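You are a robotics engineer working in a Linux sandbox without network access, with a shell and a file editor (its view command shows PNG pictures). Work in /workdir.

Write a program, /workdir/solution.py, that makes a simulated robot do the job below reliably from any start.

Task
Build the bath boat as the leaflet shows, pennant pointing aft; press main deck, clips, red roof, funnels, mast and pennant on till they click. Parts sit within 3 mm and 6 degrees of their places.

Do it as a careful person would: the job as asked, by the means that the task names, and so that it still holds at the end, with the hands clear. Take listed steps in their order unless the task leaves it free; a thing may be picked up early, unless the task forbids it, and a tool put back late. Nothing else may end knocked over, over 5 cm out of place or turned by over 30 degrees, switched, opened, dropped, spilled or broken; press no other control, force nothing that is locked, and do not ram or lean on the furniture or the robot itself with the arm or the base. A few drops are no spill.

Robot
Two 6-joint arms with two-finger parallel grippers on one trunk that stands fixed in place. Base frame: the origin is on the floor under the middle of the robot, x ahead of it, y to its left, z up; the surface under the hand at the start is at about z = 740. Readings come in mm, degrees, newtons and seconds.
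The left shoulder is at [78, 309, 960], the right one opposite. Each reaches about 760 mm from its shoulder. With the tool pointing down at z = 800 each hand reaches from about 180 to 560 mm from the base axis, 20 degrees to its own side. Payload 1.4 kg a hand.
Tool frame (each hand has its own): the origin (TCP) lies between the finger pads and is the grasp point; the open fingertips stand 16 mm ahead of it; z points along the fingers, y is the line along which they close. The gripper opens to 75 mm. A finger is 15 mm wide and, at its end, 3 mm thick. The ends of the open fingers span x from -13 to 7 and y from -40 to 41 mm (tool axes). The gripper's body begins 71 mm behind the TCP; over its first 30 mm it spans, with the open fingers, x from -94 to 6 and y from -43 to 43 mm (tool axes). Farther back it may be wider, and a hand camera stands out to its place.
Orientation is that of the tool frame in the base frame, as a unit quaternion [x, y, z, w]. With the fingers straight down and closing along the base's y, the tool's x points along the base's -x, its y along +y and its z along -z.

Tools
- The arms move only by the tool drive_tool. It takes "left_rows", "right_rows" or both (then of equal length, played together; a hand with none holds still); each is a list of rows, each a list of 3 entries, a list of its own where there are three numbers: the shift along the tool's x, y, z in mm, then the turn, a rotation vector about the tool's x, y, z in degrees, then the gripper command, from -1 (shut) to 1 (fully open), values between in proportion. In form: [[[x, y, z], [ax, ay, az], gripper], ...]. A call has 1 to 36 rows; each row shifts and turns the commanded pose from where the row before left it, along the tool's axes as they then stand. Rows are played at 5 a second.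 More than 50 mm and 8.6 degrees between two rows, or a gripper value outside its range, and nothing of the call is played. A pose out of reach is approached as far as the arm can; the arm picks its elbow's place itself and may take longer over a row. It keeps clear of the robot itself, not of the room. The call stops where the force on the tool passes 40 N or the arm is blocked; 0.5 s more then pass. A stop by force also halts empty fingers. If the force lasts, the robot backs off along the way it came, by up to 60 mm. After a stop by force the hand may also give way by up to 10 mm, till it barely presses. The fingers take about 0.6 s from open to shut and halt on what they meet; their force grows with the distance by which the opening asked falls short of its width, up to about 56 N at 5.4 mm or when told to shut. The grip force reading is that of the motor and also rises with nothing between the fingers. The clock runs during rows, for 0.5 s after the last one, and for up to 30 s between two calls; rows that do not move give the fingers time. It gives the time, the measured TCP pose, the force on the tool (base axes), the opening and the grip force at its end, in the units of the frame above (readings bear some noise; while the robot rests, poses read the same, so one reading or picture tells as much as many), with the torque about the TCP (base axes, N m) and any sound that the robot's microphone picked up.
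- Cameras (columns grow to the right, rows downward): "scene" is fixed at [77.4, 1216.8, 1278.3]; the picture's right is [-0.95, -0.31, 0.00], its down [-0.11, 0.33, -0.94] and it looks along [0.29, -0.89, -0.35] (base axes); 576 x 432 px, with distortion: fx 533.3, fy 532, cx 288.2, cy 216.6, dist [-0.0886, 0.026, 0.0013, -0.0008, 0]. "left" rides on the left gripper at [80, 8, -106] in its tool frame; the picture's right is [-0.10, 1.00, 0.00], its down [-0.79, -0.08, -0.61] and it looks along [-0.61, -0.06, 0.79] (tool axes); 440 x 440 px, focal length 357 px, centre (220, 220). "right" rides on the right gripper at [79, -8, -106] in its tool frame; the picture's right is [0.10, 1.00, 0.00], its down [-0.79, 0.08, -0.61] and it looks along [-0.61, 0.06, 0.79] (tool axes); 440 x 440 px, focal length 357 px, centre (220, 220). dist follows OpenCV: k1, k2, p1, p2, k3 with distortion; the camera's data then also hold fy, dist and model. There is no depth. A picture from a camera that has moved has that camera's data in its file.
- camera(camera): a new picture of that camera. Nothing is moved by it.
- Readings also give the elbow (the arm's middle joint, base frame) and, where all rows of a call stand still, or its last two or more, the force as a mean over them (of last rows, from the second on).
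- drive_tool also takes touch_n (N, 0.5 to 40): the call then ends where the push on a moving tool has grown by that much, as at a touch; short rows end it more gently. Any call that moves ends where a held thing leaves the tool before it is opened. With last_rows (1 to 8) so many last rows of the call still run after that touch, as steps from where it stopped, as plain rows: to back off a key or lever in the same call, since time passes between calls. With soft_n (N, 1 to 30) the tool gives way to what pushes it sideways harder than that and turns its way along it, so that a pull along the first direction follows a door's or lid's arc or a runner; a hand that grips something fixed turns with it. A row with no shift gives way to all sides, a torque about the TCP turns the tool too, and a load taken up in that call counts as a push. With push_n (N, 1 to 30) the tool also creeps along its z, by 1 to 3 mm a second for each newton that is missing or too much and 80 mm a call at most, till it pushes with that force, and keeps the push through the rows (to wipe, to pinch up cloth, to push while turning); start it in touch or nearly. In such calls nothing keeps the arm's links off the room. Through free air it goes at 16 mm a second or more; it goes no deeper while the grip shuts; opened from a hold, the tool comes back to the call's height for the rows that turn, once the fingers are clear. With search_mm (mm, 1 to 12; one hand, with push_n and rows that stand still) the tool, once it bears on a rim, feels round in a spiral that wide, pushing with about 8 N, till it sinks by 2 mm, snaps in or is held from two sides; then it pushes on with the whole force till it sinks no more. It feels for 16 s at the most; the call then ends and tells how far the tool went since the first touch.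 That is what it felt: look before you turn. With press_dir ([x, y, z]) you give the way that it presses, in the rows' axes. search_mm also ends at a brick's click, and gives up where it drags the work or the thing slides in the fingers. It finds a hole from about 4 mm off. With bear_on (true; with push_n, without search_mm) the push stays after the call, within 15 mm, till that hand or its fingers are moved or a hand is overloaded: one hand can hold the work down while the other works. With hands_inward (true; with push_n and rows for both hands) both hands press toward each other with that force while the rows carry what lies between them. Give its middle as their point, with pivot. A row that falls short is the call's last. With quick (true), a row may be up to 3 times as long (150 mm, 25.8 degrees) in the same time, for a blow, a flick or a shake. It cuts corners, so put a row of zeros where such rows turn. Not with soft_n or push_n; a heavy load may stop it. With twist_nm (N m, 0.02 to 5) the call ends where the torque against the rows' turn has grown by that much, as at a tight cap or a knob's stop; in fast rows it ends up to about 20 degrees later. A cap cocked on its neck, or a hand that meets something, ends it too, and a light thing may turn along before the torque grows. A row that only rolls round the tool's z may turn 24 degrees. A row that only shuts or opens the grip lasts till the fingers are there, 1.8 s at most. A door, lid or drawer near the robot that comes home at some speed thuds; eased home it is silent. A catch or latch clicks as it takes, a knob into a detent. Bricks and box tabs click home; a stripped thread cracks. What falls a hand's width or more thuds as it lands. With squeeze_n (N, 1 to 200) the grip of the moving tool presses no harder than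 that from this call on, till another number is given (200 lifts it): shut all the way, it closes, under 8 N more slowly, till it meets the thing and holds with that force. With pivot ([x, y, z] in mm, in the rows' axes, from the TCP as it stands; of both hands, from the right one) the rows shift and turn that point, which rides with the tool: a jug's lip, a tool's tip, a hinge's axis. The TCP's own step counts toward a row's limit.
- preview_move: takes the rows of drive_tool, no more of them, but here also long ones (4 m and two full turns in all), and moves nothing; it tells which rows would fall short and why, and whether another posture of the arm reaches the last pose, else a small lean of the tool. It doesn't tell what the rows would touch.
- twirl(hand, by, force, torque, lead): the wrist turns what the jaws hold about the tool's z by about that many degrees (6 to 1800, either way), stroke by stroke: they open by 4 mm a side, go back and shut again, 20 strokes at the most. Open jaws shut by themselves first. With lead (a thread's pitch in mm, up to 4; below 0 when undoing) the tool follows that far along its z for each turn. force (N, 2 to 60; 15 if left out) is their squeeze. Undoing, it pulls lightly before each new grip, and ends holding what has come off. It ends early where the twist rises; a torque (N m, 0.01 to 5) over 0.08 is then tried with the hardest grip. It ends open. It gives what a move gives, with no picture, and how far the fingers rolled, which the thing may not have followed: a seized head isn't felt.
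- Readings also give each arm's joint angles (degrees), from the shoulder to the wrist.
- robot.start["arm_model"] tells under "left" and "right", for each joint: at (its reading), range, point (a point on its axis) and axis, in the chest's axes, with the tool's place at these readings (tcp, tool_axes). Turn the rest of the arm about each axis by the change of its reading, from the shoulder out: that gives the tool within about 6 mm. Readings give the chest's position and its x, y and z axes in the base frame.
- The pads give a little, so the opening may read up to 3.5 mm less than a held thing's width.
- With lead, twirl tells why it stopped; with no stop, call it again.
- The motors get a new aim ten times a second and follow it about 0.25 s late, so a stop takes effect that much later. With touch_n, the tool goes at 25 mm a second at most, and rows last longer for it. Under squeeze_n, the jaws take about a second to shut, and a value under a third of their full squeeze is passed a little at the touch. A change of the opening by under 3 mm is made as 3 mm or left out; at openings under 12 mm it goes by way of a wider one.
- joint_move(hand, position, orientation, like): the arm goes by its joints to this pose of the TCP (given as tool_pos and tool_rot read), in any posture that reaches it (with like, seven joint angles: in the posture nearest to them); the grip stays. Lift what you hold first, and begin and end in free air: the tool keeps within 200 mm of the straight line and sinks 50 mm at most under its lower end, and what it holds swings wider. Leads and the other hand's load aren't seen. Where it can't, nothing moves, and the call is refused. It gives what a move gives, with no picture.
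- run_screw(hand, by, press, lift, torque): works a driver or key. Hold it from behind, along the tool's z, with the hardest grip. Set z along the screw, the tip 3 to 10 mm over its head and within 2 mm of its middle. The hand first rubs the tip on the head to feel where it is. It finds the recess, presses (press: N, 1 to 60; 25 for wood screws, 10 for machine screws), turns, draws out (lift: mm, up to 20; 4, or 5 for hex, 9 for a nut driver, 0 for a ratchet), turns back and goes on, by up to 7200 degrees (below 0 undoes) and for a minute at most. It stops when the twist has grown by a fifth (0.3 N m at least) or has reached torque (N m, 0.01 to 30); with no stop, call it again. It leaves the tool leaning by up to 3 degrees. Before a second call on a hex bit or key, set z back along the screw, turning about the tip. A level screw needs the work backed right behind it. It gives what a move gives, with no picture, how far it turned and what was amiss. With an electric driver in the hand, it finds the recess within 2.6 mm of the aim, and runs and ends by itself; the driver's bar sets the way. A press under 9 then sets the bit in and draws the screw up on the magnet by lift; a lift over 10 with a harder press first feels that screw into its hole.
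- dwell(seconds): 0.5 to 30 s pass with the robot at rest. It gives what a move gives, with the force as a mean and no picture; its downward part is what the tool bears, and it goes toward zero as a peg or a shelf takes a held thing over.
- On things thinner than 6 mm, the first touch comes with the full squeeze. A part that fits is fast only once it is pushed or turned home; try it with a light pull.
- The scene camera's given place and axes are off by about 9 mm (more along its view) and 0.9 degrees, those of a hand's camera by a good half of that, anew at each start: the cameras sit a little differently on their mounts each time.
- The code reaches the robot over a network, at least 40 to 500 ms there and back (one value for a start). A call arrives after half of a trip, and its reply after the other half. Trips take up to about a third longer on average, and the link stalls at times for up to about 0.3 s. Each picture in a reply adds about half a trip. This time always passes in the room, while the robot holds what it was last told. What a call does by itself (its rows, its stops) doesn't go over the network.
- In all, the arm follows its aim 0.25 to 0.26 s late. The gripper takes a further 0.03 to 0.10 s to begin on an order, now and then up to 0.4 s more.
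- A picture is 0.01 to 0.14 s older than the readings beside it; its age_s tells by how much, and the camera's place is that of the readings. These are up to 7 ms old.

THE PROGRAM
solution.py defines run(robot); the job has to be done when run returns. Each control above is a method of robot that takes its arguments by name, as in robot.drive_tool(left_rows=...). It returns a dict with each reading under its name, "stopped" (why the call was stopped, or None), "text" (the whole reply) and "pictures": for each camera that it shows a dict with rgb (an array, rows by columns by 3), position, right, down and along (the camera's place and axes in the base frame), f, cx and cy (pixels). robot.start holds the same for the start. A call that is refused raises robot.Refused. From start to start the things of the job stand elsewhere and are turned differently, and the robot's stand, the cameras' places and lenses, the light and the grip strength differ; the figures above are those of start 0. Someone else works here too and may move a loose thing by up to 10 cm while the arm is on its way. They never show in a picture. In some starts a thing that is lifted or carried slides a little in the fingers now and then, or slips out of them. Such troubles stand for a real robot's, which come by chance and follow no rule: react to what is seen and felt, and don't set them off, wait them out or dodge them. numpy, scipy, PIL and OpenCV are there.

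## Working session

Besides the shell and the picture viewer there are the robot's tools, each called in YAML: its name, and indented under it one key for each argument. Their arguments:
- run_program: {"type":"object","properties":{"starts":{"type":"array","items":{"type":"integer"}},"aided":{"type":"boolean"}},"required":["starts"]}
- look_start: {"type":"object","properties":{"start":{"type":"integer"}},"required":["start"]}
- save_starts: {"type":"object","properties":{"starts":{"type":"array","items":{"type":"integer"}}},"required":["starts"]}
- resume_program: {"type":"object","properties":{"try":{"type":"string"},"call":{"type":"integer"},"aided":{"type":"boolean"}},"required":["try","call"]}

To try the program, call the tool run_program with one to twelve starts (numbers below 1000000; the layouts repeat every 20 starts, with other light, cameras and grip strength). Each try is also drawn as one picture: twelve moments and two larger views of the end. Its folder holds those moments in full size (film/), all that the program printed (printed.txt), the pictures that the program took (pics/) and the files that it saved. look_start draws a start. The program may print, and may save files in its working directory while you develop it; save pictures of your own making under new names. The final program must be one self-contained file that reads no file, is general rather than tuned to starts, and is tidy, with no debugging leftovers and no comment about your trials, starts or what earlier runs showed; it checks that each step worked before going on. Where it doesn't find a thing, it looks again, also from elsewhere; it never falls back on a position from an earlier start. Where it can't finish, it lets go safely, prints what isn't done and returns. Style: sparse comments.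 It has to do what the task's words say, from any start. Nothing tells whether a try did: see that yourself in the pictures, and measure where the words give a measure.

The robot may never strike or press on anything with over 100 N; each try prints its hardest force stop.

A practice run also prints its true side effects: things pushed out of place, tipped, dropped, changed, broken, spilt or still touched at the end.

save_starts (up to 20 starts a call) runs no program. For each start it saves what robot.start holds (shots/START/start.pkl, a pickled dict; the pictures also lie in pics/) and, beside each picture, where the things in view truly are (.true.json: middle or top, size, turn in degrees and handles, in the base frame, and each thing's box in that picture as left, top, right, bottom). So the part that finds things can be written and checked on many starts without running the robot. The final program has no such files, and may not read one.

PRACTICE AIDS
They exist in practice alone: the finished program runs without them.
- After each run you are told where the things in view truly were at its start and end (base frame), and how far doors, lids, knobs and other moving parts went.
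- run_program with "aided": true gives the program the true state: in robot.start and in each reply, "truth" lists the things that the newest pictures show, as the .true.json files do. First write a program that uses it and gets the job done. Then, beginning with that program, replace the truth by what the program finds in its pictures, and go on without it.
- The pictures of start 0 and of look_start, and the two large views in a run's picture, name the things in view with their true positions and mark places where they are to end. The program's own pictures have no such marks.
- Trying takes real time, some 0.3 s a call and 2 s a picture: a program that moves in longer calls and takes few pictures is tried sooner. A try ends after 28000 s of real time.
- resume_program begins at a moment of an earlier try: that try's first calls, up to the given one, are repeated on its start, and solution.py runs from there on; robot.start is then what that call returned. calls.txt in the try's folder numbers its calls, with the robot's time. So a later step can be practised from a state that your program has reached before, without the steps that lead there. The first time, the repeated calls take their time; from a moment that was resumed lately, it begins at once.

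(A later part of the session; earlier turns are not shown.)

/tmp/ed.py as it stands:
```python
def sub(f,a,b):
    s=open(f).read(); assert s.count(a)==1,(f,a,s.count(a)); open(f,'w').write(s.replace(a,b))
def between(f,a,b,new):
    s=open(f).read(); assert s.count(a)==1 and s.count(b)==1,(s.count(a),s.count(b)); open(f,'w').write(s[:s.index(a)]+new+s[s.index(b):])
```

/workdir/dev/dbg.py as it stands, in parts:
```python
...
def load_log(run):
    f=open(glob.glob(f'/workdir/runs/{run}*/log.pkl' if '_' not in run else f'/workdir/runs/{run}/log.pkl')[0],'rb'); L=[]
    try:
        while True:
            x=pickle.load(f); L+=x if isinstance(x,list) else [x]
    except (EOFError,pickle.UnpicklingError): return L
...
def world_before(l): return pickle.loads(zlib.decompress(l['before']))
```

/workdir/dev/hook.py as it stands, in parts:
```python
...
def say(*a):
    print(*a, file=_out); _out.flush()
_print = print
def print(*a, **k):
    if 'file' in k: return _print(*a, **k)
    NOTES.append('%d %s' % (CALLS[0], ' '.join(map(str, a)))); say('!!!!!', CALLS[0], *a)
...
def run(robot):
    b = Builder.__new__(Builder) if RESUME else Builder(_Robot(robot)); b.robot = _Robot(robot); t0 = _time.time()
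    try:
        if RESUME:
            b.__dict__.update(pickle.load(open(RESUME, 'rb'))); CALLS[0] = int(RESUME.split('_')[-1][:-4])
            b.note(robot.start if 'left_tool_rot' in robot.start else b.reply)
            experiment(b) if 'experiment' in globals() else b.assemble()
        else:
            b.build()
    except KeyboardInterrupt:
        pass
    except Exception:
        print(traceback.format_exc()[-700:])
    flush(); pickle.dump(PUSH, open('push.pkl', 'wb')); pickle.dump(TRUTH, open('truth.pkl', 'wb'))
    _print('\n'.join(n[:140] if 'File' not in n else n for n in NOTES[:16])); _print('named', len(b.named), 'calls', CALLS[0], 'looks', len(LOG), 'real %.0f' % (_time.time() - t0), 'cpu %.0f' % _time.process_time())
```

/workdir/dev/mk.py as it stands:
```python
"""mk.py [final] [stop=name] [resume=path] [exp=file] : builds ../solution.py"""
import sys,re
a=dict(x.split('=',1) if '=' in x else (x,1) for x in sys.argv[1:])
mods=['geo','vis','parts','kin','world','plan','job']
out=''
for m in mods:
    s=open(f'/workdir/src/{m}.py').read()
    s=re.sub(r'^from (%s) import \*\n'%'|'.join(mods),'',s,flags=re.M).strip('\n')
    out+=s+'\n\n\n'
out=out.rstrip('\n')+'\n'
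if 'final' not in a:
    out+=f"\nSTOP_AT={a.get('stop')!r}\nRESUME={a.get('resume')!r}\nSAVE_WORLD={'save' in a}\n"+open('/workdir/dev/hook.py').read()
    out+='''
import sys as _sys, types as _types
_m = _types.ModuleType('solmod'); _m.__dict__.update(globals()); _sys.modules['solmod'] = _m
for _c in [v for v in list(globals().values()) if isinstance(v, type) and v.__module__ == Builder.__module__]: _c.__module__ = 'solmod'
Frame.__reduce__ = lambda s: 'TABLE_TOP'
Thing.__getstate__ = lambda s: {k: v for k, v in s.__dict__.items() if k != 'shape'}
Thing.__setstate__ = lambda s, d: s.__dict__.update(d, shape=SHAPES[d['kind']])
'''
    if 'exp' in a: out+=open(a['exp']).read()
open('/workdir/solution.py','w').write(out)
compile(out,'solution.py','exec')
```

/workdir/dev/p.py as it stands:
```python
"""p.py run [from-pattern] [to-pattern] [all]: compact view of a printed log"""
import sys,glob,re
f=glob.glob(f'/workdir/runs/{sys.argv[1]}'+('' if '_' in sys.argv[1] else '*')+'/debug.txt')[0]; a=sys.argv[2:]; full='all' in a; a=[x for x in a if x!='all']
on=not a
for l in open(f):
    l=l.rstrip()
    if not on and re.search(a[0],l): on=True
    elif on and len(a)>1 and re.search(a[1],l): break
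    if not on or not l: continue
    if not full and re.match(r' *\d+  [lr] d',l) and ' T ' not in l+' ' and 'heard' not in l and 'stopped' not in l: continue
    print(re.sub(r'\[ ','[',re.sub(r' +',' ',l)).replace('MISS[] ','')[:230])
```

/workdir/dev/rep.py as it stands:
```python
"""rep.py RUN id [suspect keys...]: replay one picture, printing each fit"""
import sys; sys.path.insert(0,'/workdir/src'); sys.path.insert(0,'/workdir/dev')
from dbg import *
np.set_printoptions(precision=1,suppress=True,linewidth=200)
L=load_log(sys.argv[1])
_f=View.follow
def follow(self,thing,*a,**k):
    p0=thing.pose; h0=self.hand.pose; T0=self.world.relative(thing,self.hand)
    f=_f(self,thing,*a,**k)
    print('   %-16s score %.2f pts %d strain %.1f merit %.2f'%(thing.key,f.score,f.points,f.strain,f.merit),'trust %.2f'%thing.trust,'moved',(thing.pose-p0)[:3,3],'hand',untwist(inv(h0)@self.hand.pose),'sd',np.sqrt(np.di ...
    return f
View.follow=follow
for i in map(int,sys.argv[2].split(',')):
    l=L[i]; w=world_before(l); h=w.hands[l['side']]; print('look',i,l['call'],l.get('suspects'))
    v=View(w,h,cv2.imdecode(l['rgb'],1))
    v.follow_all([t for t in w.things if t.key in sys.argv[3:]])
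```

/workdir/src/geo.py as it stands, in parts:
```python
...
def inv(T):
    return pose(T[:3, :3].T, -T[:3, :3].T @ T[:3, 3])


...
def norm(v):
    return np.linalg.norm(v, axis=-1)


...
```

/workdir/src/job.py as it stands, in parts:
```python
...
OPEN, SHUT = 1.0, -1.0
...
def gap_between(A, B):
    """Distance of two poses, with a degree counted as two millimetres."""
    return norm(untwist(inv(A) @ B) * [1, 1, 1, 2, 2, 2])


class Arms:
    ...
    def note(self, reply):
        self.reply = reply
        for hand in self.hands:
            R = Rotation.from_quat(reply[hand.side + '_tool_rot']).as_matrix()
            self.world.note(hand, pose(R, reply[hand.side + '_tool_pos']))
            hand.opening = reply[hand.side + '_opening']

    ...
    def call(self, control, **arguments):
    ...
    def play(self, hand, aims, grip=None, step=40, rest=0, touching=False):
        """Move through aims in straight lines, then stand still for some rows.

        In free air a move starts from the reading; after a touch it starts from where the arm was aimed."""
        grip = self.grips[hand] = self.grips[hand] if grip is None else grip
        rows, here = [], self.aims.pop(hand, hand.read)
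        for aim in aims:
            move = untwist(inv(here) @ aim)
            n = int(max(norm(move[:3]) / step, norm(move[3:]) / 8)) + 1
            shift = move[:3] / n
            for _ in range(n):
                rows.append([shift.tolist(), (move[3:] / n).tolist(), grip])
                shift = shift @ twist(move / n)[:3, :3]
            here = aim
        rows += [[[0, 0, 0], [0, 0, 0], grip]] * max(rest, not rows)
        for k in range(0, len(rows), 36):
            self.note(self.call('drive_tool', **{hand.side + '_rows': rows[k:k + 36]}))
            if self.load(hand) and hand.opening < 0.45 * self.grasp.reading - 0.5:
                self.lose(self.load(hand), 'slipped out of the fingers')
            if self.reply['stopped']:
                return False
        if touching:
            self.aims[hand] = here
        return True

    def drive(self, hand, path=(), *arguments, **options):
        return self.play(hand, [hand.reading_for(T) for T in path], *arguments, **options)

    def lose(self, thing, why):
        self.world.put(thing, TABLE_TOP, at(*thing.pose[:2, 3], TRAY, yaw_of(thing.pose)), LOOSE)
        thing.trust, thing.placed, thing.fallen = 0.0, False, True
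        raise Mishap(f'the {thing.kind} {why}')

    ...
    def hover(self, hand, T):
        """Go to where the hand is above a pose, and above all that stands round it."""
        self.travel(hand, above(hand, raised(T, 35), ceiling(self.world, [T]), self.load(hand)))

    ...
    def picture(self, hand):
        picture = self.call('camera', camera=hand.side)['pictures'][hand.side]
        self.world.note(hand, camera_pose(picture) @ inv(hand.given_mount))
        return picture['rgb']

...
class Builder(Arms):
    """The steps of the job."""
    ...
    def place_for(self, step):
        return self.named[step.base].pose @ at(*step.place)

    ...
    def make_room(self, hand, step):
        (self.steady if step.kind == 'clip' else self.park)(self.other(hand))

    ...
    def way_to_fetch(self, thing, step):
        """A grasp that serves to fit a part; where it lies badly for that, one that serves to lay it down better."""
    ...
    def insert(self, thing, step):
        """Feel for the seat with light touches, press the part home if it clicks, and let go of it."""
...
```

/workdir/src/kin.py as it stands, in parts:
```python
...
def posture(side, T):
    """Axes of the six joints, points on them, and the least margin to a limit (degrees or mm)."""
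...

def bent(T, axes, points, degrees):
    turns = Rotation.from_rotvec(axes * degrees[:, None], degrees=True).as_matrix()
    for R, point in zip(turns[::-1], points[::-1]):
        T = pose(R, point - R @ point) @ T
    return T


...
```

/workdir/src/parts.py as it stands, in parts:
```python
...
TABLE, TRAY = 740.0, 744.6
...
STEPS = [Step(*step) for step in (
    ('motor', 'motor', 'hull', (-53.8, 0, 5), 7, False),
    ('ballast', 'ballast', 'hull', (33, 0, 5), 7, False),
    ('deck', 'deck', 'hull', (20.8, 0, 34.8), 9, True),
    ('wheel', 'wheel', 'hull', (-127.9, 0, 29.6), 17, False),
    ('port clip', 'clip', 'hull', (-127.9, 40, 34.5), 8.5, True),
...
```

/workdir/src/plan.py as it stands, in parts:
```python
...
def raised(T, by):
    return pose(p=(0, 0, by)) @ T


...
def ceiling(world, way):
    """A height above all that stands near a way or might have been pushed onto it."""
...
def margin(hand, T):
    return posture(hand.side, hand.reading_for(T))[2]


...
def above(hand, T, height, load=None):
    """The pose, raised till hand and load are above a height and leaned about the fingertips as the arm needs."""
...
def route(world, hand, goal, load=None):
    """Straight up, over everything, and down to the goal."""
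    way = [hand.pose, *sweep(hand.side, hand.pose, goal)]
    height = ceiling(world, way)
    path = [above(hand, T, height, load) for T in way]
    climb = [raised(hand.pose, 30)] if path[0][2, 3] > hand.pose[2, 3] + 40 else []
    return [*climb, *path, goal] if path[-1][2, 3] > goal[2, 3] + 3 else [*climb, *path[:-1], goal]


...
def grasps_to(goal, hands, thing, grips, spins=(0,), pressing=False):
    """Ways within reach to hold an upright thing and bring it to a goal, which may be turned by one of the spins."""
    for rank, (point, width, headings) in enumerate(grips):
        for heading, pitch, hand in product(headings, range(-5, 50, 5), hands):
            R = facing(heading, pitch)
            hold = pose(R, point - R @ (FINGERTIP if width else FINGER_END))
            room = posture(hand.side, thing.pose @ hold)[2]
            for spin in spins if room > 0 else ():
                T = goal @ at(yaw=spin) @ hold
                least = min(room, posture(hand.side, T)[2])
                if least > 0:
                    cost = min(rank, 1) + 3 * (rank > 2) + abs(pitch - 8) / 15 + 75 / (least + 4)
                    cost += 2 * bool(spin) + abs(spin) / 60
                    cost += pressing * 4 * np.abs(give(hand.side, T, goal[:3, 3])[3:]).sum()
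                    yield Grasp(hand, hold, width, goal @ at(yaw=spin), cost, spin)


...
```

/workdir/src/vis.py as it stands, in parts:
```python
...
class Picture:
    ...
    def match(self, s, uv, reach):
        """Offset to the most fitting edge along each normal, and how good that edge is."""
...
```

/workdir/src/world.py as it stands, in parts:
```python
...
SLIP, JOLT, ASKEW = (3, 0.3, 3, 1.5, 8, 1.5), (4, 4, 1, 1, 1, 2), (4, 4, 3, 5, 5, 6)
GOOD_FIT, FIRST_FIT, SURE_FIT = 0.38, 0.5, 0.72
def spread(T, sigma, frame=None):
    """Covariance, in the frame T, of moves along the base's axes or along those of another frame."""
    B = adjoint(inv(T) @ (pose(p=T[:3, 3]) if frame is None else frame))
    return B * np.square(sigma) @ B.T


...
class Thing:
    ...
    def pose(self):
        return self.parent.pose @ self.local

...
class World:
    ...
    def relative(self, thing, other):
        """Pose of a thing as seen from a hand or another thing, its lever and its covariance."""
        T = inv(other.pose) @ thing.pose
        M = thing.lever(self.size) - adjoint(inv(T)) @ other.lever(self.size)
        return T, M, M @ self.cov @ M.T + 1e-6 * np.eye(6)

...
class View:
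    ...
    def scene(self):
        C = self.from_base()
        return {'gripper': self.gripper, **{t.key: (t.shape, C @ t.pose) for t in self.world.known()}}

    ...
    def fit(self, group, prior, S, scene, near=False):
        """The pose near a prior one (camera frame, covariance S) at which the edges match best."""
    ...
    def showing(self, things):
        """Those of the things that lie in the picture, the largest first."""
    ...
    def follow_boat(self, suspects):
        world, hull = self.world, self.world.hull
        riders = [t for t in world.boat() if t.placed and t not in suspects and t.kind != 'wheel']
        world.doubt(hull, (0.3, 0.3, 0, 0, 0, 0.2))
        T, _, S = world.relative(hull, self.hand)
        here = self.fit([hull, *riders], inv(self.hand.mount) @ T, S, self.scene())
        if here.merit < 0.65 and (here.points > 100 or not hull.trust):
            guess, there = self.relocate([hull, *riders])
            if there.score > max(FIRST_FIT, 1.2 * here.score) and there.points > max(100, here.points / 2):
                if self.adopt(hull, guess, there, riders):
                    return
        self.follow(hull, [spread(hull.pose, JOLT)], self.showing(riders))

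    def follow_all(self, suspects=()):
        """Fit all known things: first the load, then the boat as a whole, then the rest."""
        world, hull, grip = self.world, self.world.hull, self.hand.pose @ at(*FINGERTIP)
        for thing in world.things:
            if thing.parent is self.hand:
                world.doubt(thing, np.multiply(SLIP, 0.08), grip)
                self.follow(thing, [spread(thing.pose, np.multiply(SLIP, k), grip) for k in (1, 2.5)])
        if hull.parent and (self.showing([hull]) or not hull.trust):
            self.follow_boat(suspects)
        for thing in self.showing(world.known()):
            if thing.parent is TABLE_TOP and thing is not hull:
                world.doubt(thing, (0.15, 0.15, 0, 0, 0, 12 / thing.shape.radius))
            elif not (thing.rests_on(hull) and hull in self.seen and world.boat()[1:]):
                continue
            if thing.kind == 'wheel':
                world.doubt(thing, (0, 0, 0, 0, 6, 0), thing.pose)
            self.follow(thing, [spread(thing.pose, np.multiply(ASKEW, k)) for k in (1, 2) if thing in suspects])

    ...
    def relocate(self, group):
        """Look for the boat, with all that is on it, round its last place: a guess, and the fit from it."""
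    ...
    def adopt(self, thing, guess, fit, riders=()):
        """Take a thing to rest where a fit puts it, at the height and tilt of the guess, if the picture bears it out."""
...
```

```bash
cd /workdir; export OMP_NUM_THREADS=1 OPENBLAS_NUM_THREADS=1; ls -la runs/039_*/log.pkl | awk '{print $5,$9}' | head -3; cat > dev/creep.py <<'E'
import sys,re; sys.path.insert(0,'/workdir/src'); sys.path.insert(0,'/workdir/dev')
from dbg import *
for run in sys.argv[1:]:
    L=load_log(run); moves={}
    for l in open(f'/workdir/runs/{run}/debug.txt'):
        m=re.match(r' *(\d+)  ([lr]) d\[(.*?)\] e(\[(.*?)\])?',l)
        if m: moves[int(m[1])]=(m[2],np.array(m[3].split(),float),norm(np.array(m[5].split(),float)) if m[5] else 0)
    last={}; out=[]; cs=[]
    for i,l in enumerate(L):
        h=world_before(l).hands[l['side']]; s=l['side'][0]
        if s in last and last[s][1] is not None:
            c0,p0=last[s]; mv=[v for k,v in moves.items() if c0<k<l['call'] and v[0]==s]
            creep=norm(h.pose[:3,3]-p0-sum(v[1] for v in mv)); cs.append(creep)
            if creep>1.5 or 'C' not in l: out.append('%d%s:%.1f/%.0f'%(l['call'],'' if 'C' in l else '!',creep,mv[-1][2] if mv else -1))
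        last[s]=(l['call'],(l['C']@inv(l['mount']))[:3,3] if 'C' in l else None)
    print(run,np.percentile(cs,[50,75,90,97]).round(1),' '.join(out)[:420])
E
python3 dev/creep.py 039_start37 039_start40 039_start39 039_start42 039_start43
```

```text
149957720 runs/039_start37/log.pkl
128368193 runs/039_start38/log.pkl
123751530 runs/039_start39/log.pkl
039_start37 [0.5 0.8 1.1 1.5] 21!:0.3/1 31!:0.5/3 165:4.1/2 312!:1.2/3 342:1.8/6 344!:0.3/5 369:2.3/8 371!:1.5/8 500!:3.4/8 503!:0.2/8 506!:0.7/9 509!:0.5/2 649:1.9/4 731:1.6/1
039_start40 [0.6 0.8 1.  1.7] 23!:0.4/2 165:3.6/4 210:1.7/5 292!:1.0/4 296!:5.2/9 323:1.8/1 331:1.7/4 429:1.7/5 459:1.7/5 647:2.4/3
039_start39 [0.6 0.9 1.1 1.5] 156:1.9/4 274:1.9/6 477:1.5/3 631:1.6/2 701:1.9/4 704:1.7/4
039_start42 [0.5 0.7 0.9 1.3] 32!:0.4/1 170:3.1/4 438:1.6/1 452:1.7/1 615:1.6/3
039_start43 [0.5 0.7 1.1 1.7] 110:2.4/3 169:1.8/2 269:1.7/3 271:2.0/1 303:1.8/2 318:2.1/1 330:1.5/2 483:1.6/3 620!:0.2/1 650:5.0/1
```

```bash
cd /workdir; export OMP_NUM_THREADS=1 OPENBLAS_NUM_THREADS=1; ls runs/039_start37/ck_* | tr '\n' ' '; cat > dev/exp_sway.py <<'E'

def experiment(b):
    hand = b.world.hands['right']; thing = [t for t in b.world.things if t.kind == 'mast'][0]
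    step = [s for s in STEPS if s.name == 'mast'][0]
    g = b.way_to_fetch(thing, step)
    def series(tag, n=9):
        ims = []; reads = []; ts = []
        for k in range(n):
            ims.append(cv2.cvtColor(b.picture(hand), cv2.COLOR_RGB2GRAY).astype(np.float32)[:200]); reads.append(hand.read)
            if k % 3 == 2: b.note(b.call('dwell', seconds=0.5 + 0.3 * k))
            ts.append(b.reply['time_s'])
        _print(tag, 'margin %.0f' % margin(hand, hand.pose), 'px', [round(cv2.phaseCorrelate(i, ims[-1])[0][1]) for i in ims], 'z', np.array([r[2, 3] - reads[-1][2, 3] for r in reads]))
    b.hover(hand, thing.pose @ g.hold); series('hover')
    T = hand.pose
    b.drive(hand, [raised(T, 25)]); series('up')
    b.drive(hand, [T]); series('down')
    b.drive(hand, [raised(T, 25)], step=8); series('up slow')
    b.drive(hand, [T], rest=4); series('down rest')
E
python3 dev/mk.py resume=/workdir/runs/039_start37/ck_498.pkl exp=dev/exp_sway.py
```

```text
runs/039_start37/ck_126.pkl runs/039_start37/ck_153.pkl runs/039_start37/ck_193.pkl runs/039_start37/ck_246.pkl runs/039_start37/ck_271.pkl runs/039_start37/ck_308.pkl runs/039_start37/ck_340.pkl runs/039_start37/ck_36.pkl runs/039_start37/ck_367.pkl runs/039_start37/ck_402.pkl runs/039_start37/ck_430.pkl runs/039_start37/ck_470.pkl runs/039_start37/ck_498.pkl runs/039_start37/ck_504.pkl runs/039_start37/ck_507.pkl runs/039_start37/ck_510.pkl runs/039_start37/ck_543.pkl runs/039_start37/ck_610.pkl runs/039_start37/ck_639.pkl runs/039_start37/ck_681.pkl runs/039_start37/ck_704.pkl runs/039_start37/ck_73.pkl runs/039_start37/ck_98.pkl 
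```

resume_program:
  try: "039_start37"
  call: 498

```text
start 37: the program ran to its end; ended at 708 s after 65 calls; force stops 0; side effects: none; picture: runs/040_start37/film.png
truly, at the start (base frame, mm): boat hull middle [561.0, 54.0, 762.0], turned -83.0 degrees; ballast weight middle [423.0, 450.0, 755.0], turned -90.0 degrees; clockwork motor middle [423.0, 365.0, 757.0], turned -90.0 degrees; paddle wheel middle [450.0, 272.0, 775.0], turned -90.0 degrees; saloon cabin middle [500.0, 450.0, 760.0], turned -90.0 degrees; sun deck middle [645.0, -170.0, 757.0], turned -90.0 degrees; wheelhouse middle [645.0, -265.0, 758.0], turned -90.0 degrees; life ring middle [570.0, -340.0, 749.0], turned -90.0 degrees; funnel crown middle [495.0, -150.0, 752.0], turned -90.0 degrees; funnel crown middle [495.0, -210.0, 752.0], turned -90.0 degrees; blue sailor middle [423.0, -330.0, 767.0], turned -90.0 degrees; green sailor middle [423.0, -160.0, 767.0], turned -90.0 degrees; orange sailor middle [423.0, -245.0, 767.0], turned -90.0 degrees; boat deck middle [627.0, 363.0, 755.0], turned -90.0 degrees; axle clip middle [530.0, 385.0, 756.0], turned -90.0 degrees; axle clip middle [530.0, 325.0, 756.0], turned -90.0 degrees
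truly, at the end (base frame, mm): boat hull middle [356.0, 45.0, 762.0], turned -89.0 degrees; paddle wheel middle [352.0, 173.0, 770.0], turned -89.0 degrees; saloon cabin middle [355.0, 56.0, 794.0], turned -89.0 degrees; sun deck middle [356.0, 57.0, 816.0], turned -89.0 degrees; life ring middle [355.0, 80.0, 820.0], turned -87.0 degrees; funnel crown middle [495.0, -150.0, 752.0], turned -90.0 degrees; funnel crown middle [495.0, -210.0, 752.0], turned -90.0 degrees; blue sailor middle [325.0, 120.0, 801.0], turned -88.0 degrees; green sailor middle [382.0, 122.0, 801.0], turned -88.0 degrees; orange sailor middle [358.0, -42.0, 801.0], turned -88.0 degrees; boat deck middle [356.0, 24.0, 785.0], turned -89.0 degrees; axle clip middle [392.0, 174.0, 784.0], turned -88.0 degrees; axle clip middle [312.0, 172.0, 784.0], turned -89.0 degrees; wheelhouse roof middle [357.0, 37.0, 843.0], turned -89.0 degrees; funnel middle [570.0, -150.0, 778.0], turned -90.0 degrees; funnel middle [570.0, -210.0, 778.0], turned -90.0 degrees
hover margin 13 px [0, -30, -21, 0, 0, 0, 0, 0, 0] z [-0.9 -1.2 -1.8 -0.  -0.  -0.  -0.   0.   0. ]
up margin 5 px [0, 41, 0, 0, 0, 0, 0, 0, 0] z [-0.2  1.2  1.2 -0.1 -0.1 -0.1  0.   0.   0. ]
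down margin 12 px [-32, -22, -9, 0, 0, 0, 0, 0, 0] z [-1.5 -1.4 -1.6 -0.1 -0.1 -0.1  0.   0.   0. ]
up slow margin 6 px [12, 2, 0, 0, 0, 0, 0, 0, 0] z [ 1.4  0.3  0.   0.   0.   0.   0.   0.   0. ]
down rest margin 13 px [-1, -1, -1, 0, 0, 0, 0, 0, 0] z [-0.3 -0.3 -0.3 -0.2 -0.1 -0.1 -0.  -0.   0. ]

named 15 calls 563 looks 45 real 48 cpu 3
```

```bash
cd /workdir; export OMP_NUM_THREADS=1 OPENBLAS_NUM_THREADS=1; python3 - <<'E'
import sys; sys.path.insert(0,'/workdir/src'); sys.path.insert(0,'/workdir/dev')
from dbg import *
allsp=[]
for run in ('039_start37','039_start40','039_start42'):
    L=load_log(run); out=[]
    for l in L:
        h=world_before(l).hands[l['side']]; p=posture(h.side,h.read)[1]; s=norm(p[3]-p[1]); allsp.append(s)
        if 'C' not in l: out.append('%d:%.0f'%(l['call'],s))
    print(run,out)
print(np.histogram(allsp,np.arange(200,540,20)))
E
python3 dev/rep.py 039_start38 39 | cut -c1-150
```

```text
039_start37 ['3:348', '5:348', '7:348', '10:347', '12:347', '14:347', '21:499', '31:477', '312:511', '344:497', '371:490', '500:502', '503:516', '506:501', '509:493']
039_start40 ['3:348', '5:348', '7:348', '10:347', '12:347', '14:347', '23:393', '292:512', '296:505']
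039_start42 ['3:347', '5:348', '7:348', '10:349', '12:349', '14:349', '32:369']
(array([  0,   0,   0,   2,  13,  13,  19,  51,  64,  70,  84,  46,  37,
        52, 104,  36]), array([200, 220, 240, 260, 280, 300, 320, 340, 360, 380, 400, 420, 440,
       460, 480, 500, 520]))
look 39 120 []
   deck 3           score 0.57 pts 556 strain 0.2 merit 0.57 trust 0.72 moved [-0.1  0.  -0. ] hand [ 0. -0.  0.  0.  0. -0.] sd [0.1 0.3 0.3 0.7 0.2 
   hull 0           score 0.84 pts 163 strain 1.0 merit 0.83 trust 0.70 moved [ 0.3  4.2 -0.2] hand [-0.7 -0.4 -0.5  0.1 -0.  -0. ] sd [30.1 30.2  1.2
   hull 0           score 0.85 pts 162 strain 0.4 merit 0.84 trust 0.85 moved [ 0.4  2.  -0.1] hand [-0.3 -0.2 -0.2  0.  -0.  -0. ] sd [29.9  0.7  0.9
   sun deck 8       score 0.77 pts 16 strain 1.2 merit 0.67 trust 0.77 moved [-0.   0.1  0. ] hand [ 1.2  0.5  0.3 -0.1  0.2  0.1] sd [2.3 2.1 2.5 0.3
   funnel 17        score 0.92 pts 42 strain 0.2 merit 0.92 trust 0.92 moved [ 0.1 -0.   0. ] hand [ 0.2 -0.1 -0.   0.   0.   0. ] sd [ 1.5  1.6  0.6 
```

```bash
cd /workdir; export OMP_NUM_THREADS=1 OPENBLAS_NUM_THREADS=1; python3 - <<'E'
import sys; sys.path.insert(0,'/workdir/dev'); from ed import *
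sub('kin',"""def bent(T, axes""","""def sways(side, T):
    \"\"\"Whether the arm is stretched so far that it swings on for a second after a move.\"\"\"
    points = posture(side, T)[1]
    return norm(points[3] - points[1]) > 460


def bent(T, axes""")
sub('job',"""        rows += [[[0, 0, 0], [0, 0, 0], grip]] * max(rest, not rows)
""","""        calm = 4 * (len(rows) > 1 and not touching and sways(hand.side, here))
        rows += [[[0, 0, 0], [0, 0, 0], grip]] * max(rest, calm, not rows)
""")
sub('job',"""        calm = 4 * (len(rows) > 1 and not touching and sways(hand.side, here))
""","""        calm = 4 * (not touching and gap_between(hand.read, here) > 5 and sways(hand.side, here))
""")
sub('plan',"""    climb = [raised(hand.pose, 30)] if path[0][2, 3] > hand.pose[2, 3] + 40 else []
""","""    climb = [above(hand, raised(hand.pose, 30), TABLE, load)] if path[0][2, 3] > hand.pose[2, 3] + 40 else []
""")
sub('plan',"cost += 2 * bool(spin) + abs(spin) / 60","cost += 5 * bool(spin) + abs(spin) / 60")
between('world',"        T, _, S = world.relative(hull, self.hand)\n        here =","    def follow_all","""        T, _, S = world.relative(hull, self.hand)
        jolt, prior = spread(hull.pose, JOLT), inv(self.hand.mount) @ T
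        here = self.fit([hull, *riders], prior, S, self.scene())
        if here.merit < 0.65:
            here = max(here, self.fit([hull, *riders], prior, S + jolt, self.scene()), key=lambda fit: fit.merit)
        if here.merit < 0.65 and (here.points > 100 or not hull.trust):
            guess, there = self.relocate([hull, *riders])
            if there.score > max(FIRST_FIT, 1.2 * here.score) and there.points > max(100, here.points / 2):
                if self.adopt(hull, guess, there, riders):
                    return
        self.follow(hull, [jolt], self.showing(riders))

""")
E
cat dev/ed.py; grep -n "def follow_boat" -A22 src/world.py; python3 dev/rep.py 039_start38 39,43 | cut -c1-150;  python3 dev/rep.py 039_start42 16 | cut -c1-150
```

```text
def _p(f): return f if '/' in f or '.' in f else f'/workdir/src/{f}.py'
def sub(f,a,b):
    f=_p(f); s=open(f).read(); assert s.count(a)==1,(f,a,s.count(a)); open(f,'w').write(s.replace(a,b))
def between(f,a,b,new):
    f=_p(f); s=open(f).read(); assert s.count(a)==1 and s.count(b)==1,(s.count(a),s.count(b)); open(f,'w').write(s[:s.index(a)]+new+s[s.index(b):])
278:    def follow_boat(self, suspects):
279-        world, hull = self.world, self.world.hull
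280-        riders = [t for t in world.boat() if t.placed and t not in suspects and t.kind != 'wheel']
281-        world.doubt(hull, (0.3, 0.3, 0, 0, 0, 0.2))
282-        T, _, S = world.relative(hull, self.hand)
283-        jolt, prior = spread(hull.pose, JOLT), inv(self.hand.mount) @ T
284-        here = self.fit([hull, *riders], prior, S, self.scene())
285-        if here.merit < 0.65:
286-            here = max(here, self.fit([hull, *riders], prior, S + jolt, self.scene()), key=lambda fit: fit.merit)
287-        if here.merit < 0.65 and (here.points > 100 or not hull.trust):
288-            guess, there = self.relocate([hull, *riders])
289-            if there.score > max(FIRST_FIT, 1.2 * here.score) and there.points > max(100, here.points / 2):
290-                if self.adopt(hull, guess, there, riders):
291-                    return
292-        self.follow(hull, [jolt], self.showing(riders))
293-
294-    def follow_all(self, suspects=()):
295-        """Fit all known things: first the load, then the boat as a whole, then the rest."""
296-        world, hull, grip = self.world, self.world.hull, self.hand.pose @ at(*FINGERTIP)
297-        for thing in world.things:
298-            if thing.parent is self.hand:
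299-                world.doubt(thing, np.multiply(SLIP, 0.08), grip)
300-                self.follow(thing, [spread(thing.pose, np.multiply(SLIP, k), grip) for k in (1, 2.5)])
look 39 120 []
   deck 3           score 0.57 pts 556 strain 0.2 merit 0.57 trust 0.72 moved [-0.1  0.  -0. ] hand [ 0. -0.  0.  0.  0. -0.] sd [0.1 0.3 0.3 0.7 0.2 
   hull 0           score 0.81 pts 171 strain 1.4 merit 0.58 trust 0.70 moved [3.8 0.  0.3] hand [ 0.6  0.2  0.2 -0.   0.1  0.1] sd [1.6 1.5 1.3 0.2 0
   hull 0           score 0.83 pts 173 strain 0.2 merit 0.82 trust 0.70 moved [-0.3 -0.   0.1] hand [ 0.  0.  0. -0.  0.  0.] sd [4.3 0.9 1.4 0.6 1.  
   motor 1          score 0.00 pts 0 strain 0.0 merit 0.00 trust 0.73 moved [0. 0. 0.] hand [0. 0. 0. 0. 0. 0.] sd [4.3 0.8 1.5 0.6 0.9 0.7] 
   ballast 2        score 0.00 pts 0 strain 0.0 merit 0.00 trust 0.90 moved [0. 0. 0.] hand [0. 0. 0. 0. 0. 0.] sd [4.3 0.9 1.6 0.7 0.9 0.7] 
   sun deck 8       score 0.88 pts 13 strain 0.1 merit 0.75 trust 0.77 moved [ 0.   0.1 -0. ] hand [ 0.  -0.2 -0.1  0.  -0.   0. ] sd [2.3 2.1 2.5 0.3
   funnel 17        score 0.91 pts 41 strain 0.1 merit 0.90 trust 0.92 moved [ 0.  0. -0.] hand [ 0.1 -0.2 -0.1  0.   0.   0. ] sd [ 1.6  1.6  0.7  0.
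look 43 136 []
   deck 3           score 0.62 pts 551 strain 0.1 merit 0.61 trust 0.68 moved [-0.  0.  0.] hand [ 0.  0.  0. -0.  0. -0.] sd [0.1 0.3 0.3 0.7 0.2 0.2
   hull 0           score 0.73 pts 224 strain 7.5 merit 0.61 trust 0.65 moved [ 0.4 -0.  -0. ] hand [ 3.4  1.   0.7 -0.2  0.4  0.3] sd [1.5 1.4 1.2 0.
   hull 0           score 0.82 pts 179 strain 0.5 merit 0.82 trust 0.65 moved [ 0.1 -0.1 -0. ] hand [ 0.   0.3  0.1 -0.1  0.  -0. ] sd [1.4 0.6 0.6 0.
   ballast 2        score 0.00 pts 0 strain 0.0 merit 0.00 trust 0.89 moved [0. 0. 0.] hand [0. 0. 0. 0. 0. 0.] sd [1.  0.4 0.4 0.4 0.4 0.3] 
   motor 1          score 0.00 pts 0 strain 0.0 merit 0.00 trust 0.70 moved [0. 0. 0.] hand [0. 0. 0. 0. 0. 0.] sd [1.  0.4 0.4 0.3 0.3 0.3] 
   sun deck 8       score 0.00 pts 0 strain 0.0 merit 0.00 trust 0.73 moved [0. 0. 0.] hand [0. 0. 0. 0. 0. 0.] sd [1.7 1.4 0.9 0.3 0.3 1. ] 
   funnel 17        score 0.62 pts 28 strain 1.0 merit 0.59 trust 0.91 moved [-0.1 -0.1  0. ] hand [-0.   0.7  0.1 -0.1  0.  -0.1] sd [ 1.4  1.3  0.8 
look 16 37 []
   hull 0           score 0.11 pts 807 strain 5.3 merit 0.11 trust 0.88 moved [0. 0. 0.] hand [0. 0. 0. 0. 0. 0.] sd [2.1 2.1 1.8 0.3 0.2 0.3] MISS
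   deck 3           score 0.92 pts 62 strain 2.4 merit 0.91 trust 0.87 moved [-0.2 -0.9 -0. ] hand [-0.   1.7 -0.3 -0.1  0.1 -0. ] sd [2.  2.  1.8 0.3
```

```bash
cd /workdir; export OMP_NUM_THREADS=1 OPENBLAS_NUM_THREADS=1; cat > dev/exp_drop.py <<'E'

DROP = ['motor', 'ballast', 'deck', 'cabin', 'sun deck', 'wheelhouse', 'roof']
_insert = Builder.insert
def insert(self, thing, step):
    if step.name in DROP:
        DROP.remove(step.name)
        rng = np.random.default_rng(int(abs(self.robot.start['left_tool_pos'][0]) * 10) + len(DROP) + SEED)
        hand = thing.parent
        self.make_room(hand, step)
        T = raised(self.place_for(step), step.depth + 35) @ inv(thing.local)
        path = route(self.world, hand, above(hand, T, ceiling(self.world, [T]), thing), thing)
        k = int(rng.integers(1, len(path)))
        self.drive(hand, path[:k], step=35)
        self.drive(hand, path[k:k + 2], OPEN, step=35, rest=2)
        say('   dropped at', thing.pose[:3, 3], k, len(path))
        self.lose(thing, 'was dropped on purpose')
    return _insert(self, thing, step)
Builder.insert = insert
SEED = 0
E
sed -i "s/NOTES\[:16\]/NOTES[:22]/" dev/hook.py; python3 dev/mk.py exp=dev/exp_drop.py stop='orange sailor'; rm -f runs/039_start{39,41,43,53}/log.pkl
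```

```text
(no output)
```

run_program:
  starts: [0,2,3,4]

```text
start 0: the program ran to its end; ended at 661 s after 360 calls; force stops 0; side effects: none; picture: runs/041_start0/film.png
truly, at the start (base frame, mm): boat hull middle [522.0, 53.0, 762.0], turned -91.0 degrees; ballast weight middle [423.0, 450.0, 755.0], turned -90.0 degrees; clockwork motor middle [423.0, 365.0, 757.0], turned -90.0 degrees; paddle wheel middle [450.0, 272.0, 775.0], turned -90.0 degrees; saloon cabin middle [500.0, 450.0, 760.0], turned -90.0 degrees; sun deck middle [645.0, -170.0, 757.0], turned -90.0 degrees; wheelhouse middle [645.0, -265.0, 758.0], turned -90.0 degrees; life ring middle [570.0, -340.0, 749.0], turned -90.0 degrees; funnel crown middle [495.0, -150.0, 752.0], turned -90.0 degrees; funnel crown middle [495.0, -210.0, 752.0], turned -90.0 degrees; blue sailor middle [423.0, -330.0, 767.0], turned -90.0 degrees; green sailor middle [423.0, -160.0, 767.0], turned -90.0 degrees; orange sailor middle [423.0, -245.0, 767.0], turned -90.0 degrees; boat deck middle [627.0, 363.0, 755.0], turned -90.0 degrees; axle clip middle [530.0, 385.0, 756.0], turned -90.0 degrees; axle clip middle [530.0, 325.0, 756.0], turned -90.0 degrees
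truly, at the end (base frame, mm): boat hull middle [359.0, 44.0, 762.0], turned -89.0 degrees; ballast weight middle [423.0, 450.0, 755.0], turned -90.0 degrees; clockwork motor middle [384.0, 155.0, 795.0], turned -98.0 degrees; paddle wheel middle [450.0, 272.0, 775.0], turned -90.0 degrees; saloon cabin middle [500.0, 450.0, 760.0], turned -90.0 degrees; sun deck middle [645.0, -170.0, 757.0], turned -90.0 degrees; wheelhouse middle [645.0, -265.0, 758.0], turned -90.0 degrees; life ring middle [570.0, -340.0, 749.0], turned -90.0 degrees; funnel crown middle [495.0, -150.0, 752.0], turned -90.0 degrees; blue sailor middle [423.0, -330.0, 767.0], turned -90.0 degrees; green sailor middle [423.0, -160.0, 767.0], turned -90.0 degrees; orange sailor middle [423.0, -245.0, 767.0], turned -90.0 degrees; boat deck middle [627.0, 363.0, 755.0], turned -90.0 degrees; axle clip middle [530.0, 385.0, 756.0], turned -90.0 degrees; axle clip middle [530.0, 325.0, 756.0], turned -90.0 degrees; wheelhouse roof middle [645.0, -340.0, 751.0], turned -90.0 degrees
57 Trouble: the motor was dropped on purpose
79 Trouble: the left arm does not get to its goal
135 Trouble: the left arm does not get to its goal
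191 Trouble: the left arm does not get to its goal
247 Trouble: the left arm does not get to its goal
303 Trouble: the left arm does not get to its goal
359 Trouble: the left arm does not get to its goal
360 Not fitted: motor, ballast, deck, wheel, port clip, starboard clip, cabin, sun deck, life ring, wheelhouse, roof, orange sailor, green s
named 1 calls 360 looks 124 real 499 cpu 83

start 2: the program ran to its end; ended at 893 s after 621 calls; force stops 0; side effects: none; picture: runs/041_start2/film.png
truly, at the start (base frame, mm): boat hull middle [567.0, 56.0, 762.0], turned -96.0 degrees; ballast weight middle [423.0, 450.0, 755.0], turned -90.0 degrees; clockwork motor middle [423.0, 365.0, 757.0], turned -90.0 degrees; paddle wheel middle [450.0, 272.0, 775.0], turned -90.0 degrees; saloon cabin middle [500.0, 450.0, 760.0], turned -90.0 degrees; sun deck middle [645.0, -170.0, 757.0], turned -90.0 degrees; wheelhouse middle [645.0, -265.0, 758.0], turned -90.0 degrees; life ring middle [570.0, -340.0, 749.0], turned -90.0 degrees; funnel crown middle [495.0, -150.0, 752.0], turned -90.0 degrees; funnel crown middle [495.0, -210.0, 752.0], turned -90.0 degrees; green sailor middle [423.0, -160.0, 767.0], turned -90.0 degrees; orange sailor middle [423.0, -245.0, 767.0], turned -90.0 degrees; boat deck middle [627.0, 363.0, 755.0], turned -90.0 degrees; axle clip middle [530.0, 385.0, 756.0], turned -90.0 degrees; axle clip middle [530.0, 325.0, 756.0], turned -90.0 degrees; wheelhouse roof middle [645.0, -340.0, 751.0], turned -90.0 degrees
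truly, at the end (base frame, mm): boat hull middle [366.0, 46.0, 762.0], turned -90.0 degrees; paddle wheel middle [365.0, 173.0, 770.0], turned 90.0 degrees; saloon cabin middle [366.0, 57.0, 794.0], turned -90.0 degrees; sun deck middle [365.0, 58.0, 816.0], turned -90.0 degrees; wheelhouse middle [365.0, 38.0, 829.0], turned -90.0 degrees; life ring middle [365.0, 80.0, 820.0], turned -90.0 degrees; funnel crown middle [495.0, -150.0, 752.0], turned -90.0 degrees; blue sailor middle [423.0, -330.0, 767.0], turned -90.0 degrees; green sailor middle [423.0, -160.0, 767.0], turned -90.0 degrees; orange sailor middle [423.0, -245.0, 767.0], turned -90.0 degrees; boat deck middle [366.0, 25.0, 785.0], turned -90.0 degrees; axle clip middle [405.0, 174.0, 784.0], turned -89.0 degrees; axle clip middle [325.0, 173.0, 784.0], turned -90.0 degrees; wheelhouse roof middle [365.0, 38.0, 843.0], turned 0.0 degrees; funnel middle [570.0, -150.0, 778.0], turned -90.0 degrees; funnel middle [559.0, -211.0, 779.0], turned -90.0 degrees
58 Trouble: the motor was dropped on purpose
60 moved ['motor 1[-4.1 55.3  0.7]']
72 slip motor [-0.3  0.   0.8  0.2  4.6 -0.2]
98 Trouble: the ballast was dropped on purpose
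100 moved ['ballast 2[ 69.7  33.   13.5]']
162 Trouble: the deck was dropped on purpose
164 moved ['deck 3[17.3 67.2 -1.1]']
331 Trouble: the cabin was dropped on purpose
333 moved ['cabin 7[90.1 40.  -4.5]']
373 heard thud
373 Trouble: the sun deck was dropped on purpose
376 moved ['sun deck 8[ 45.3 -24.6  -5. ]']
412 moved ['life ring 9[-43.4  22.4   0. ]']
414 Trouble: the fingers missed the life ring
456 heard thud
456 Trouble: the wheelhouse was dropped on purpose
459 moved ['wheelhouse 10[ 20.2 -80.8  17.4]']
521 heard thud
521 Trouble: the roof was dropped on purpose
523 moved ['roof 11[ 62.9 -27.2   6.3]']
named 12 calls 621 looks 184 real 1013 cpu 156

start 3: the program ran to its end; ended at 212 s after 106 calls; force stops 0; side effects: none; picture: runs/041_start3/film.png
truly, at the start (base frame, mm): boat hull middle [534.0, 57.0, 762.0], turned -90.0 degrees; ballast weight middle [423.0, 450.0, 755.0], turned -90.0 degrees; clockwork motor middle [423.0, 365.0, 757.0], turned -90.0 degrees; paddle wheel middle [450.0, 272.0, 775.0], turned -90.0 degrees; saloon cabin middle [500.0, 450.0, 760.0], turned -90.0 degrees; sun deck middle [645.0, -170.0, 757.0], turned -90.0 degrees; wheelhouse middle [645.0, -265.0, 758.0], turned -90.0 degrees; life ring middle [570.0, -340.0, 749.0], turned -90.0 degrees; funnel crown middle [495.0, -150.0, 752.0], turned -90.0 degrees; funnel crown middle [495.0, -210.0, 752.0], turned -90.0 degrees; blue sailor middle [423.0, -330.0, 767.0], turned -90.0 degrees; green sailor middle [423.0, -160.0, 767.0], turned -90.0 degrees; orange sailor middle [423.0, -245.0, 767.0], turned -90.0 degrees; boat deck middle [627.0, 363.0, 755.0], turned -90.0 degrees; axle clip middle [530.0, 385.0, 756.0], turned -90.0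 degrees; axle clip middle [530.0, 325.0, 756.0], turned -90.0 degrees
truly, at the end (base frame, mm): boat hull middle [357.0, 44.0, 762.0], turned -91.0 degrees; ballast weight middle [423.0, 450.0, 755.0], turned -90.0 degrees; clockwork motor middle [458.0, 193.0, 758.0], turned 37.0 degrees; paddle wheel middle [450.0, 272.0, 775.0], turned -90.0 degrees; saloon cabin middle [500.0, 450.0, 760.0], turned -90.0 degrees; sun deck middle [645.0, -170.0, 757.0], turned -90.0 degrees; wheelhouse middle [645.0, -265.0, 758.0], turned -90.0 degrees; life ring middle [570.0, -340.0, 749.0], turned -90.0 degrees; funnel crown middle [495.0, -150.0, 752.0], turned -90.0 degrees; funnel crown middle [495.0, -210.0, 752.0], turned -90.0 degrees; blue sailor middle [423.0, -330.0, 767.0], turned -90.0 degrees; green sailor middle [423.0, -160.0, 767.0], turned -90.0 degrees; orange sailor middle [423.0, -245.0, 767.0], turned -90.0 degrees; boat deck middle [627.0, 363.0, 755.0], turned -90.0 degrees; axle clip middle [530.0, 385.0, 756.0], turned -90.0 degrees; axle clip middle [530.0, 325.0, 756.0], turned -90.0 degrees
56 Trouble: the motor was dropped on purpose
58 moved ['hull 0[-50.7  56.3   0.3]', 'motor 1[ 49.8 -10.9  13.8]']
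63 moved ['motor 1[-12.1  16.8  -2.8]']
63 Trouble: the motor is not where it was
79 moved ['motor 1[-11.1  16.9  -3.7]']
79 Trouble: the motor is not where it was
85 moved ['motor 1[-11.5  17.8  -3.7]']
85 Trouble: the motor is not where it was
91 moved ['motor 1[-11.   17.   -3.4]']
91 Trouble: the motor is not where it was
99 moved ['motor 1[-12.7  17.7  -1.4]']
99 Trouble: the motor is not where it was
105 moved ['motor 1[-10.9  16.7  -3.5]']
105 Trouble: the motor is not where it was
106 Not fitted: motor, ballast, deck, wheel, port clip, starboard clip, cabin, sun deck, life ring, wheelhouse, roof, orange sailor, green s
named 1 calls 106 looks 38 real 234 cpu 88

start 4: the program ran to its end; ended at 1282 s after 694 calls; force stops 0; side effects: none; picture: runs/041_start4/film.png
truly, at the start (base frame, mm): boat hull middle [525.0, 50.0, 762.0], turned -91.0 degrees; ballast weight middle [423.0, 450.0, 755.0], turned -90.0 degrees; clockwork motor middle [423.0, 365.0, 757.0], turned -90.0 degrees; paddle wheel middle [450.0, 272.0, 775.0], turned -90.0 degrees; saloon cabin middle [500.0, 450.0, 760.0], turned -90.0 degrees; sun deck middle [645.0, -170.0, 757.0], turned -90.0 degrees; wheelhouse middle [645.0, -265.0, 758.0], turned -90.0 degrees; life ring middle [570.0, -340.0, 749.0], turned -90.0 degrees; funnel crown middle [495.0, -150.0, 752.0], turned -90.0 degrees; funnel crown middle [495.0, -210.0, 752.0], turned -90.0 degrees; blue sailor middle [423.0, -330.0, 767.0], turned -90.0 degrees; green sailor middle [423.0, -160.0, 767.0], turned -90.0 degrees; orange sailor middle [423.0, -245.0, 767.0], turned -90.0 degrees; boat deck middle [627.0, 363.0, 755.0], turned -90.0 degrees; axle clip middle [530.0, 385.0, 756.0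], turned -90.0 degrees; axle clip middle [530.0, 325.0, 756.0], turned -90.0 degrees
truly, at the end (base frame, mm): boat hull middle [351.0, 49.0, 762.0], turned -88.0 degrees; paddle wheel middle [347.0, 176.0, 770.0], turned -88.0 degrees; saloon cabin middle [496.0, 274.0, 771.0], turned -90.0 degrees; sun deck middle [645.0, -170.0, 757.0], turned -90.0 degrees; wheelhouse middle [645.0, -265.0, 758.0], turned -90.0 degrees; life ring middle [570.0, -340.0, 749.0], turned -90.0 degrees; funnel crown middle [495.0, -150.0, 752.0], turned -90.0 degrees; funnel crown middle [495.0, -210.0, 752.0], turned -90.0 degrees; blue sailor middle [423.0, -330.0, 767.0], turned -90.0 degrees; green sailor middle [423.0, -160.0, 767.0], turned -90.0 degrees; orange sailor middle [423.0, -245.0, 767.0], turned -90.0 degrees; boat deck middle [351.0, 28.0, 785.0], turned -88.0 degrees; axle clip middle [386.0, 178.0, 784.0], turned -88.0 degrees; axle clip middle [306.0, 175.0, 784.0], turned -88.0 degrees; wheelhouse roof middle [645.0, -340.0, 751.0], turned -90.0 degrees; funnel middle [570.0, -150.0, 778.0], turned -90.0 degrees
57 Trouble: the motor was dropped on purpose
59 moved ['motor 1[  24.9  119.1   22.7]']
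70 slip motor [-3.2 -0.  -3.2 -0.2 -7.6 -0.3]
84 moved ['motor 1[  9.9 -20.6   0.2]']
84 Trouble: the motor is not where it was
90 moved ['motor 1[ 10.9 -19.8  -1.1]']
90 Trouble: the motor is not where it was
96 Trouble: the motor is not where it was
158 Trouble: the ballast was dropped on purpose
223 Trouble: the deck was dropped on purpose
225 moved ['deck 3[16.6 69.1 -1.3]']
377 Trouble: the cabin was dropped on purpose
413 Trouble: the left arm does not get to its goal
469 Trouble: the left arm does not get to its goal
525 Trouble: the left arm does not get to its goal
581 Trouble: the left arm does not get to its goal
637 Trouble: the left arm does not get to its goal
693 Trouble: the left arm does not get to its goal
694 Not fitted: cabin, sun deck, life ring, wheelhouse, roof, orange sailor, green sailor, blue sailor, mast, port funnel, starboard funnel,
named 7 calls 694 looks 220 real 1120 cpu 192
```

```bash
cd /workdir; export OMP_NUM_THREADS=1 OPENBLAS_NUM_THREADS=1; python3 dev/p.py 041_start0 'dropped at' ' 80 ' all | cut -c1-260 | grep -E "dropped|LOOK|reach" | head -14; python3 dev/p.py 041_start3 'dropped at' ' 86 ' | cut -c1-220; python3 dev/p.py 041_start4 '377 Trouble' ' 414 ' | cut -c1-120 | head -12
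```

```text
 dropped at [359.5 97.4 809.6] 9 11
!!!!! 57 Trouble: the motor was dropped on purpose
 59 LOOK#21 l hull:57 funne:84 crown:90 MISS['motor 1'] 1.5s
 61 LOOK#22 l hull:54 wheel:72 deck:90 1.9s
 63 LOOK#23 l hull:72 sun:88 funne:89 green:75 funne:98 crown:93 0.6s
 65 LOOK#24 l hull:63 sun:91 crown:95 1.7s
 67 LOOK#25 l hull:64 green:82 1.6s
 69 LOOK#26 l hull:59 funne:98 crown:91 2.5s
 71 LOOK#27 l hull:58 green:77 funne:98 1.7s
 73 LOOK#28 l hull:73 green:78 orang:96 0.6s
 74 l d[-10.1 117.1 -0.2] e[6.4 -20. -0. ] F[1 -1 1] o75.1 {'left hand out of reach, approached as far as the arm can': "row 6 (row 6: the arm would meet the robot's body; short by 23.0 mm and 4.0 degrees)"}
 76 l d[-0.1 0.1 -0. ] e[6.6 -19.9 0.1] F[0 0 0] o75.1 {'left hand out of reach, approached as far as the arm can': "row 2 (row 2: the arm would meet the robot's body; short by 22.0 mm and 5.0 degrees)"}
 78 l d[0. 0. 0.] e[6.6 -19.9 0.1] F[0 0 -1] o75.1 {'left hand out of reach, approached as far as the arm can': "row 2 (row 2: the arm would meet the robot's body; short by 22.0 mm and 5.0 degrees)"}
 dropped at [408.7 198.8 809.6] 5 11
!!!!! 56 Trouble: the motor was dropped on purpose
===== motor call 56 t 81.9
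 58 LOOK#21 l hull:71 deck:90 wheel:61 clip:83 motor:58 FOUND['motor 1'] MOVED['hull 0[-50.7 56.3 0.3]', 'motor 1[49.8 -10.9 13.8]'] 2.9s
 60 LOOK#22 l deck:91 wheel:77 clip:75 motor:53 FOUND['motor 1'] 1.3s
 grasp motor 1 left yaw -54 pitch 37 -> -35 spin 0 at [0. 3.3 8.7] cost 11.7 thing [457.9 188.6 760.4] 37.2 down [0. 1. 0.] goal [298.6 393.7 746.2] [0. 0.3 -0.9] 3.0s
 63 LOOK#23 l wheel:84 motor:74 sun:77 green:77 funne:84 orang:66 funne:88 blue:70 wheel:77 MOVED['motor 1[-12.1 16.8 -2.8]'] 1.5s
!!!!! 63 Trouble: the motor is not where it was
===== motor call 63 t 96.3
 grasp hull 0 left yaw 2 pitch 0 -> 0 spin 0 at [-98.6 0. 33. ] cost 2.5 thing [308.3 99.4 740.3] -88.0 down [0. 0. -1.] 0.1s
 65 LOOK#24 l hull:69 wheel:72 motor:56 0.6s
 68 LOOK#25 l hull:62 wheel:44 motor:41 1.7s
 71 l d[0.9 -0.5 -0.4] e F[-2 2 1] o22.6 T
 74 LOOK#26 l hull:78 motor:71 wheel:79 1.2s
 76 LOOK#27 l hull:73 deck:89 wheel:86 clip:77 motor:50 FOUND['motor 1'] 1.1s
 grasp motor 1 left yaw -53 pitch 37 -> -35 spin 0 at [0. 0.8 10.4] cost 13.9 thing [456.8 188.1 761. ] 38.3 down [0. 1. 0.] goal [298.6 393.7 746.2] [0. 0.3 -0.9] 5.6s
 79 LOOK#28 l hull:68 wheel:85 motor:74 sun:78 green:74 funne:87 orang:70 funne:90 blue:75 wheel:78 MOVED['motor 1[-11.1 16.9 -3.7]'] 1.7s
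!!!!! 79 Trouble: the motor is not where it was
===== motor call 79 t 128.0
 82 LOOK#29 l hull:70 deck:91 wheel:87 clip:73 motor:50 FOUND['motor 1'] 1.3s
 grasp motor 1 left yaw -53 pitch 22 -> -35 spin 0 at [0. 3.8 9.6] cost 14.7 thing [456.7 187.6 760.1] 37.2 down [0. 1. 0.] goal [297.6 396.3 750.3] [0. 0.6 -0.8] 6.6s
 85 LOOK#30 l hull:68 wheel:84 motor:79 sun:86 green:75 funne:86 funne:90 wheel:81 MOVED['motor 1[-11.5 17.8 -3.7]'] 1.5s
!!!!! 85 Trouble: the motor is not where it was
===== motor call 85 t 145.4
!!!!! 377 Trouble: the cabin was dropped on purpose
===== cabin call 377 t 619.9
 379 LOOK#110 l hull:78 clip:81 MISS['cabin 7'] 1.8s
 381 LOOK#111 l 1.6s
 383 LOOK#112 l hull:90 deck:77 sun:97 funne:94 1.6s
 385 LOOK#113 l 1.2s
 387 LOOK#114 l hull:79 deck:80 wheel:86 clip:75 clip:86 1.2s
 389 LOOK#115 l hull:79 clip:85 1.6s
 391 LOOK#116 l hull:81 wheel:78 clip:86 1.6s
 393 LOOK#117 l 1.2s
 395 LOOK#118 l hull:80 deck:76 wheel:84 sun:93 clip:90 green:82 funne:92 clip:90 0.6s
 397 LOOK#119 l hull:99 deck:70 funne:92 funne:94 0.5s
```

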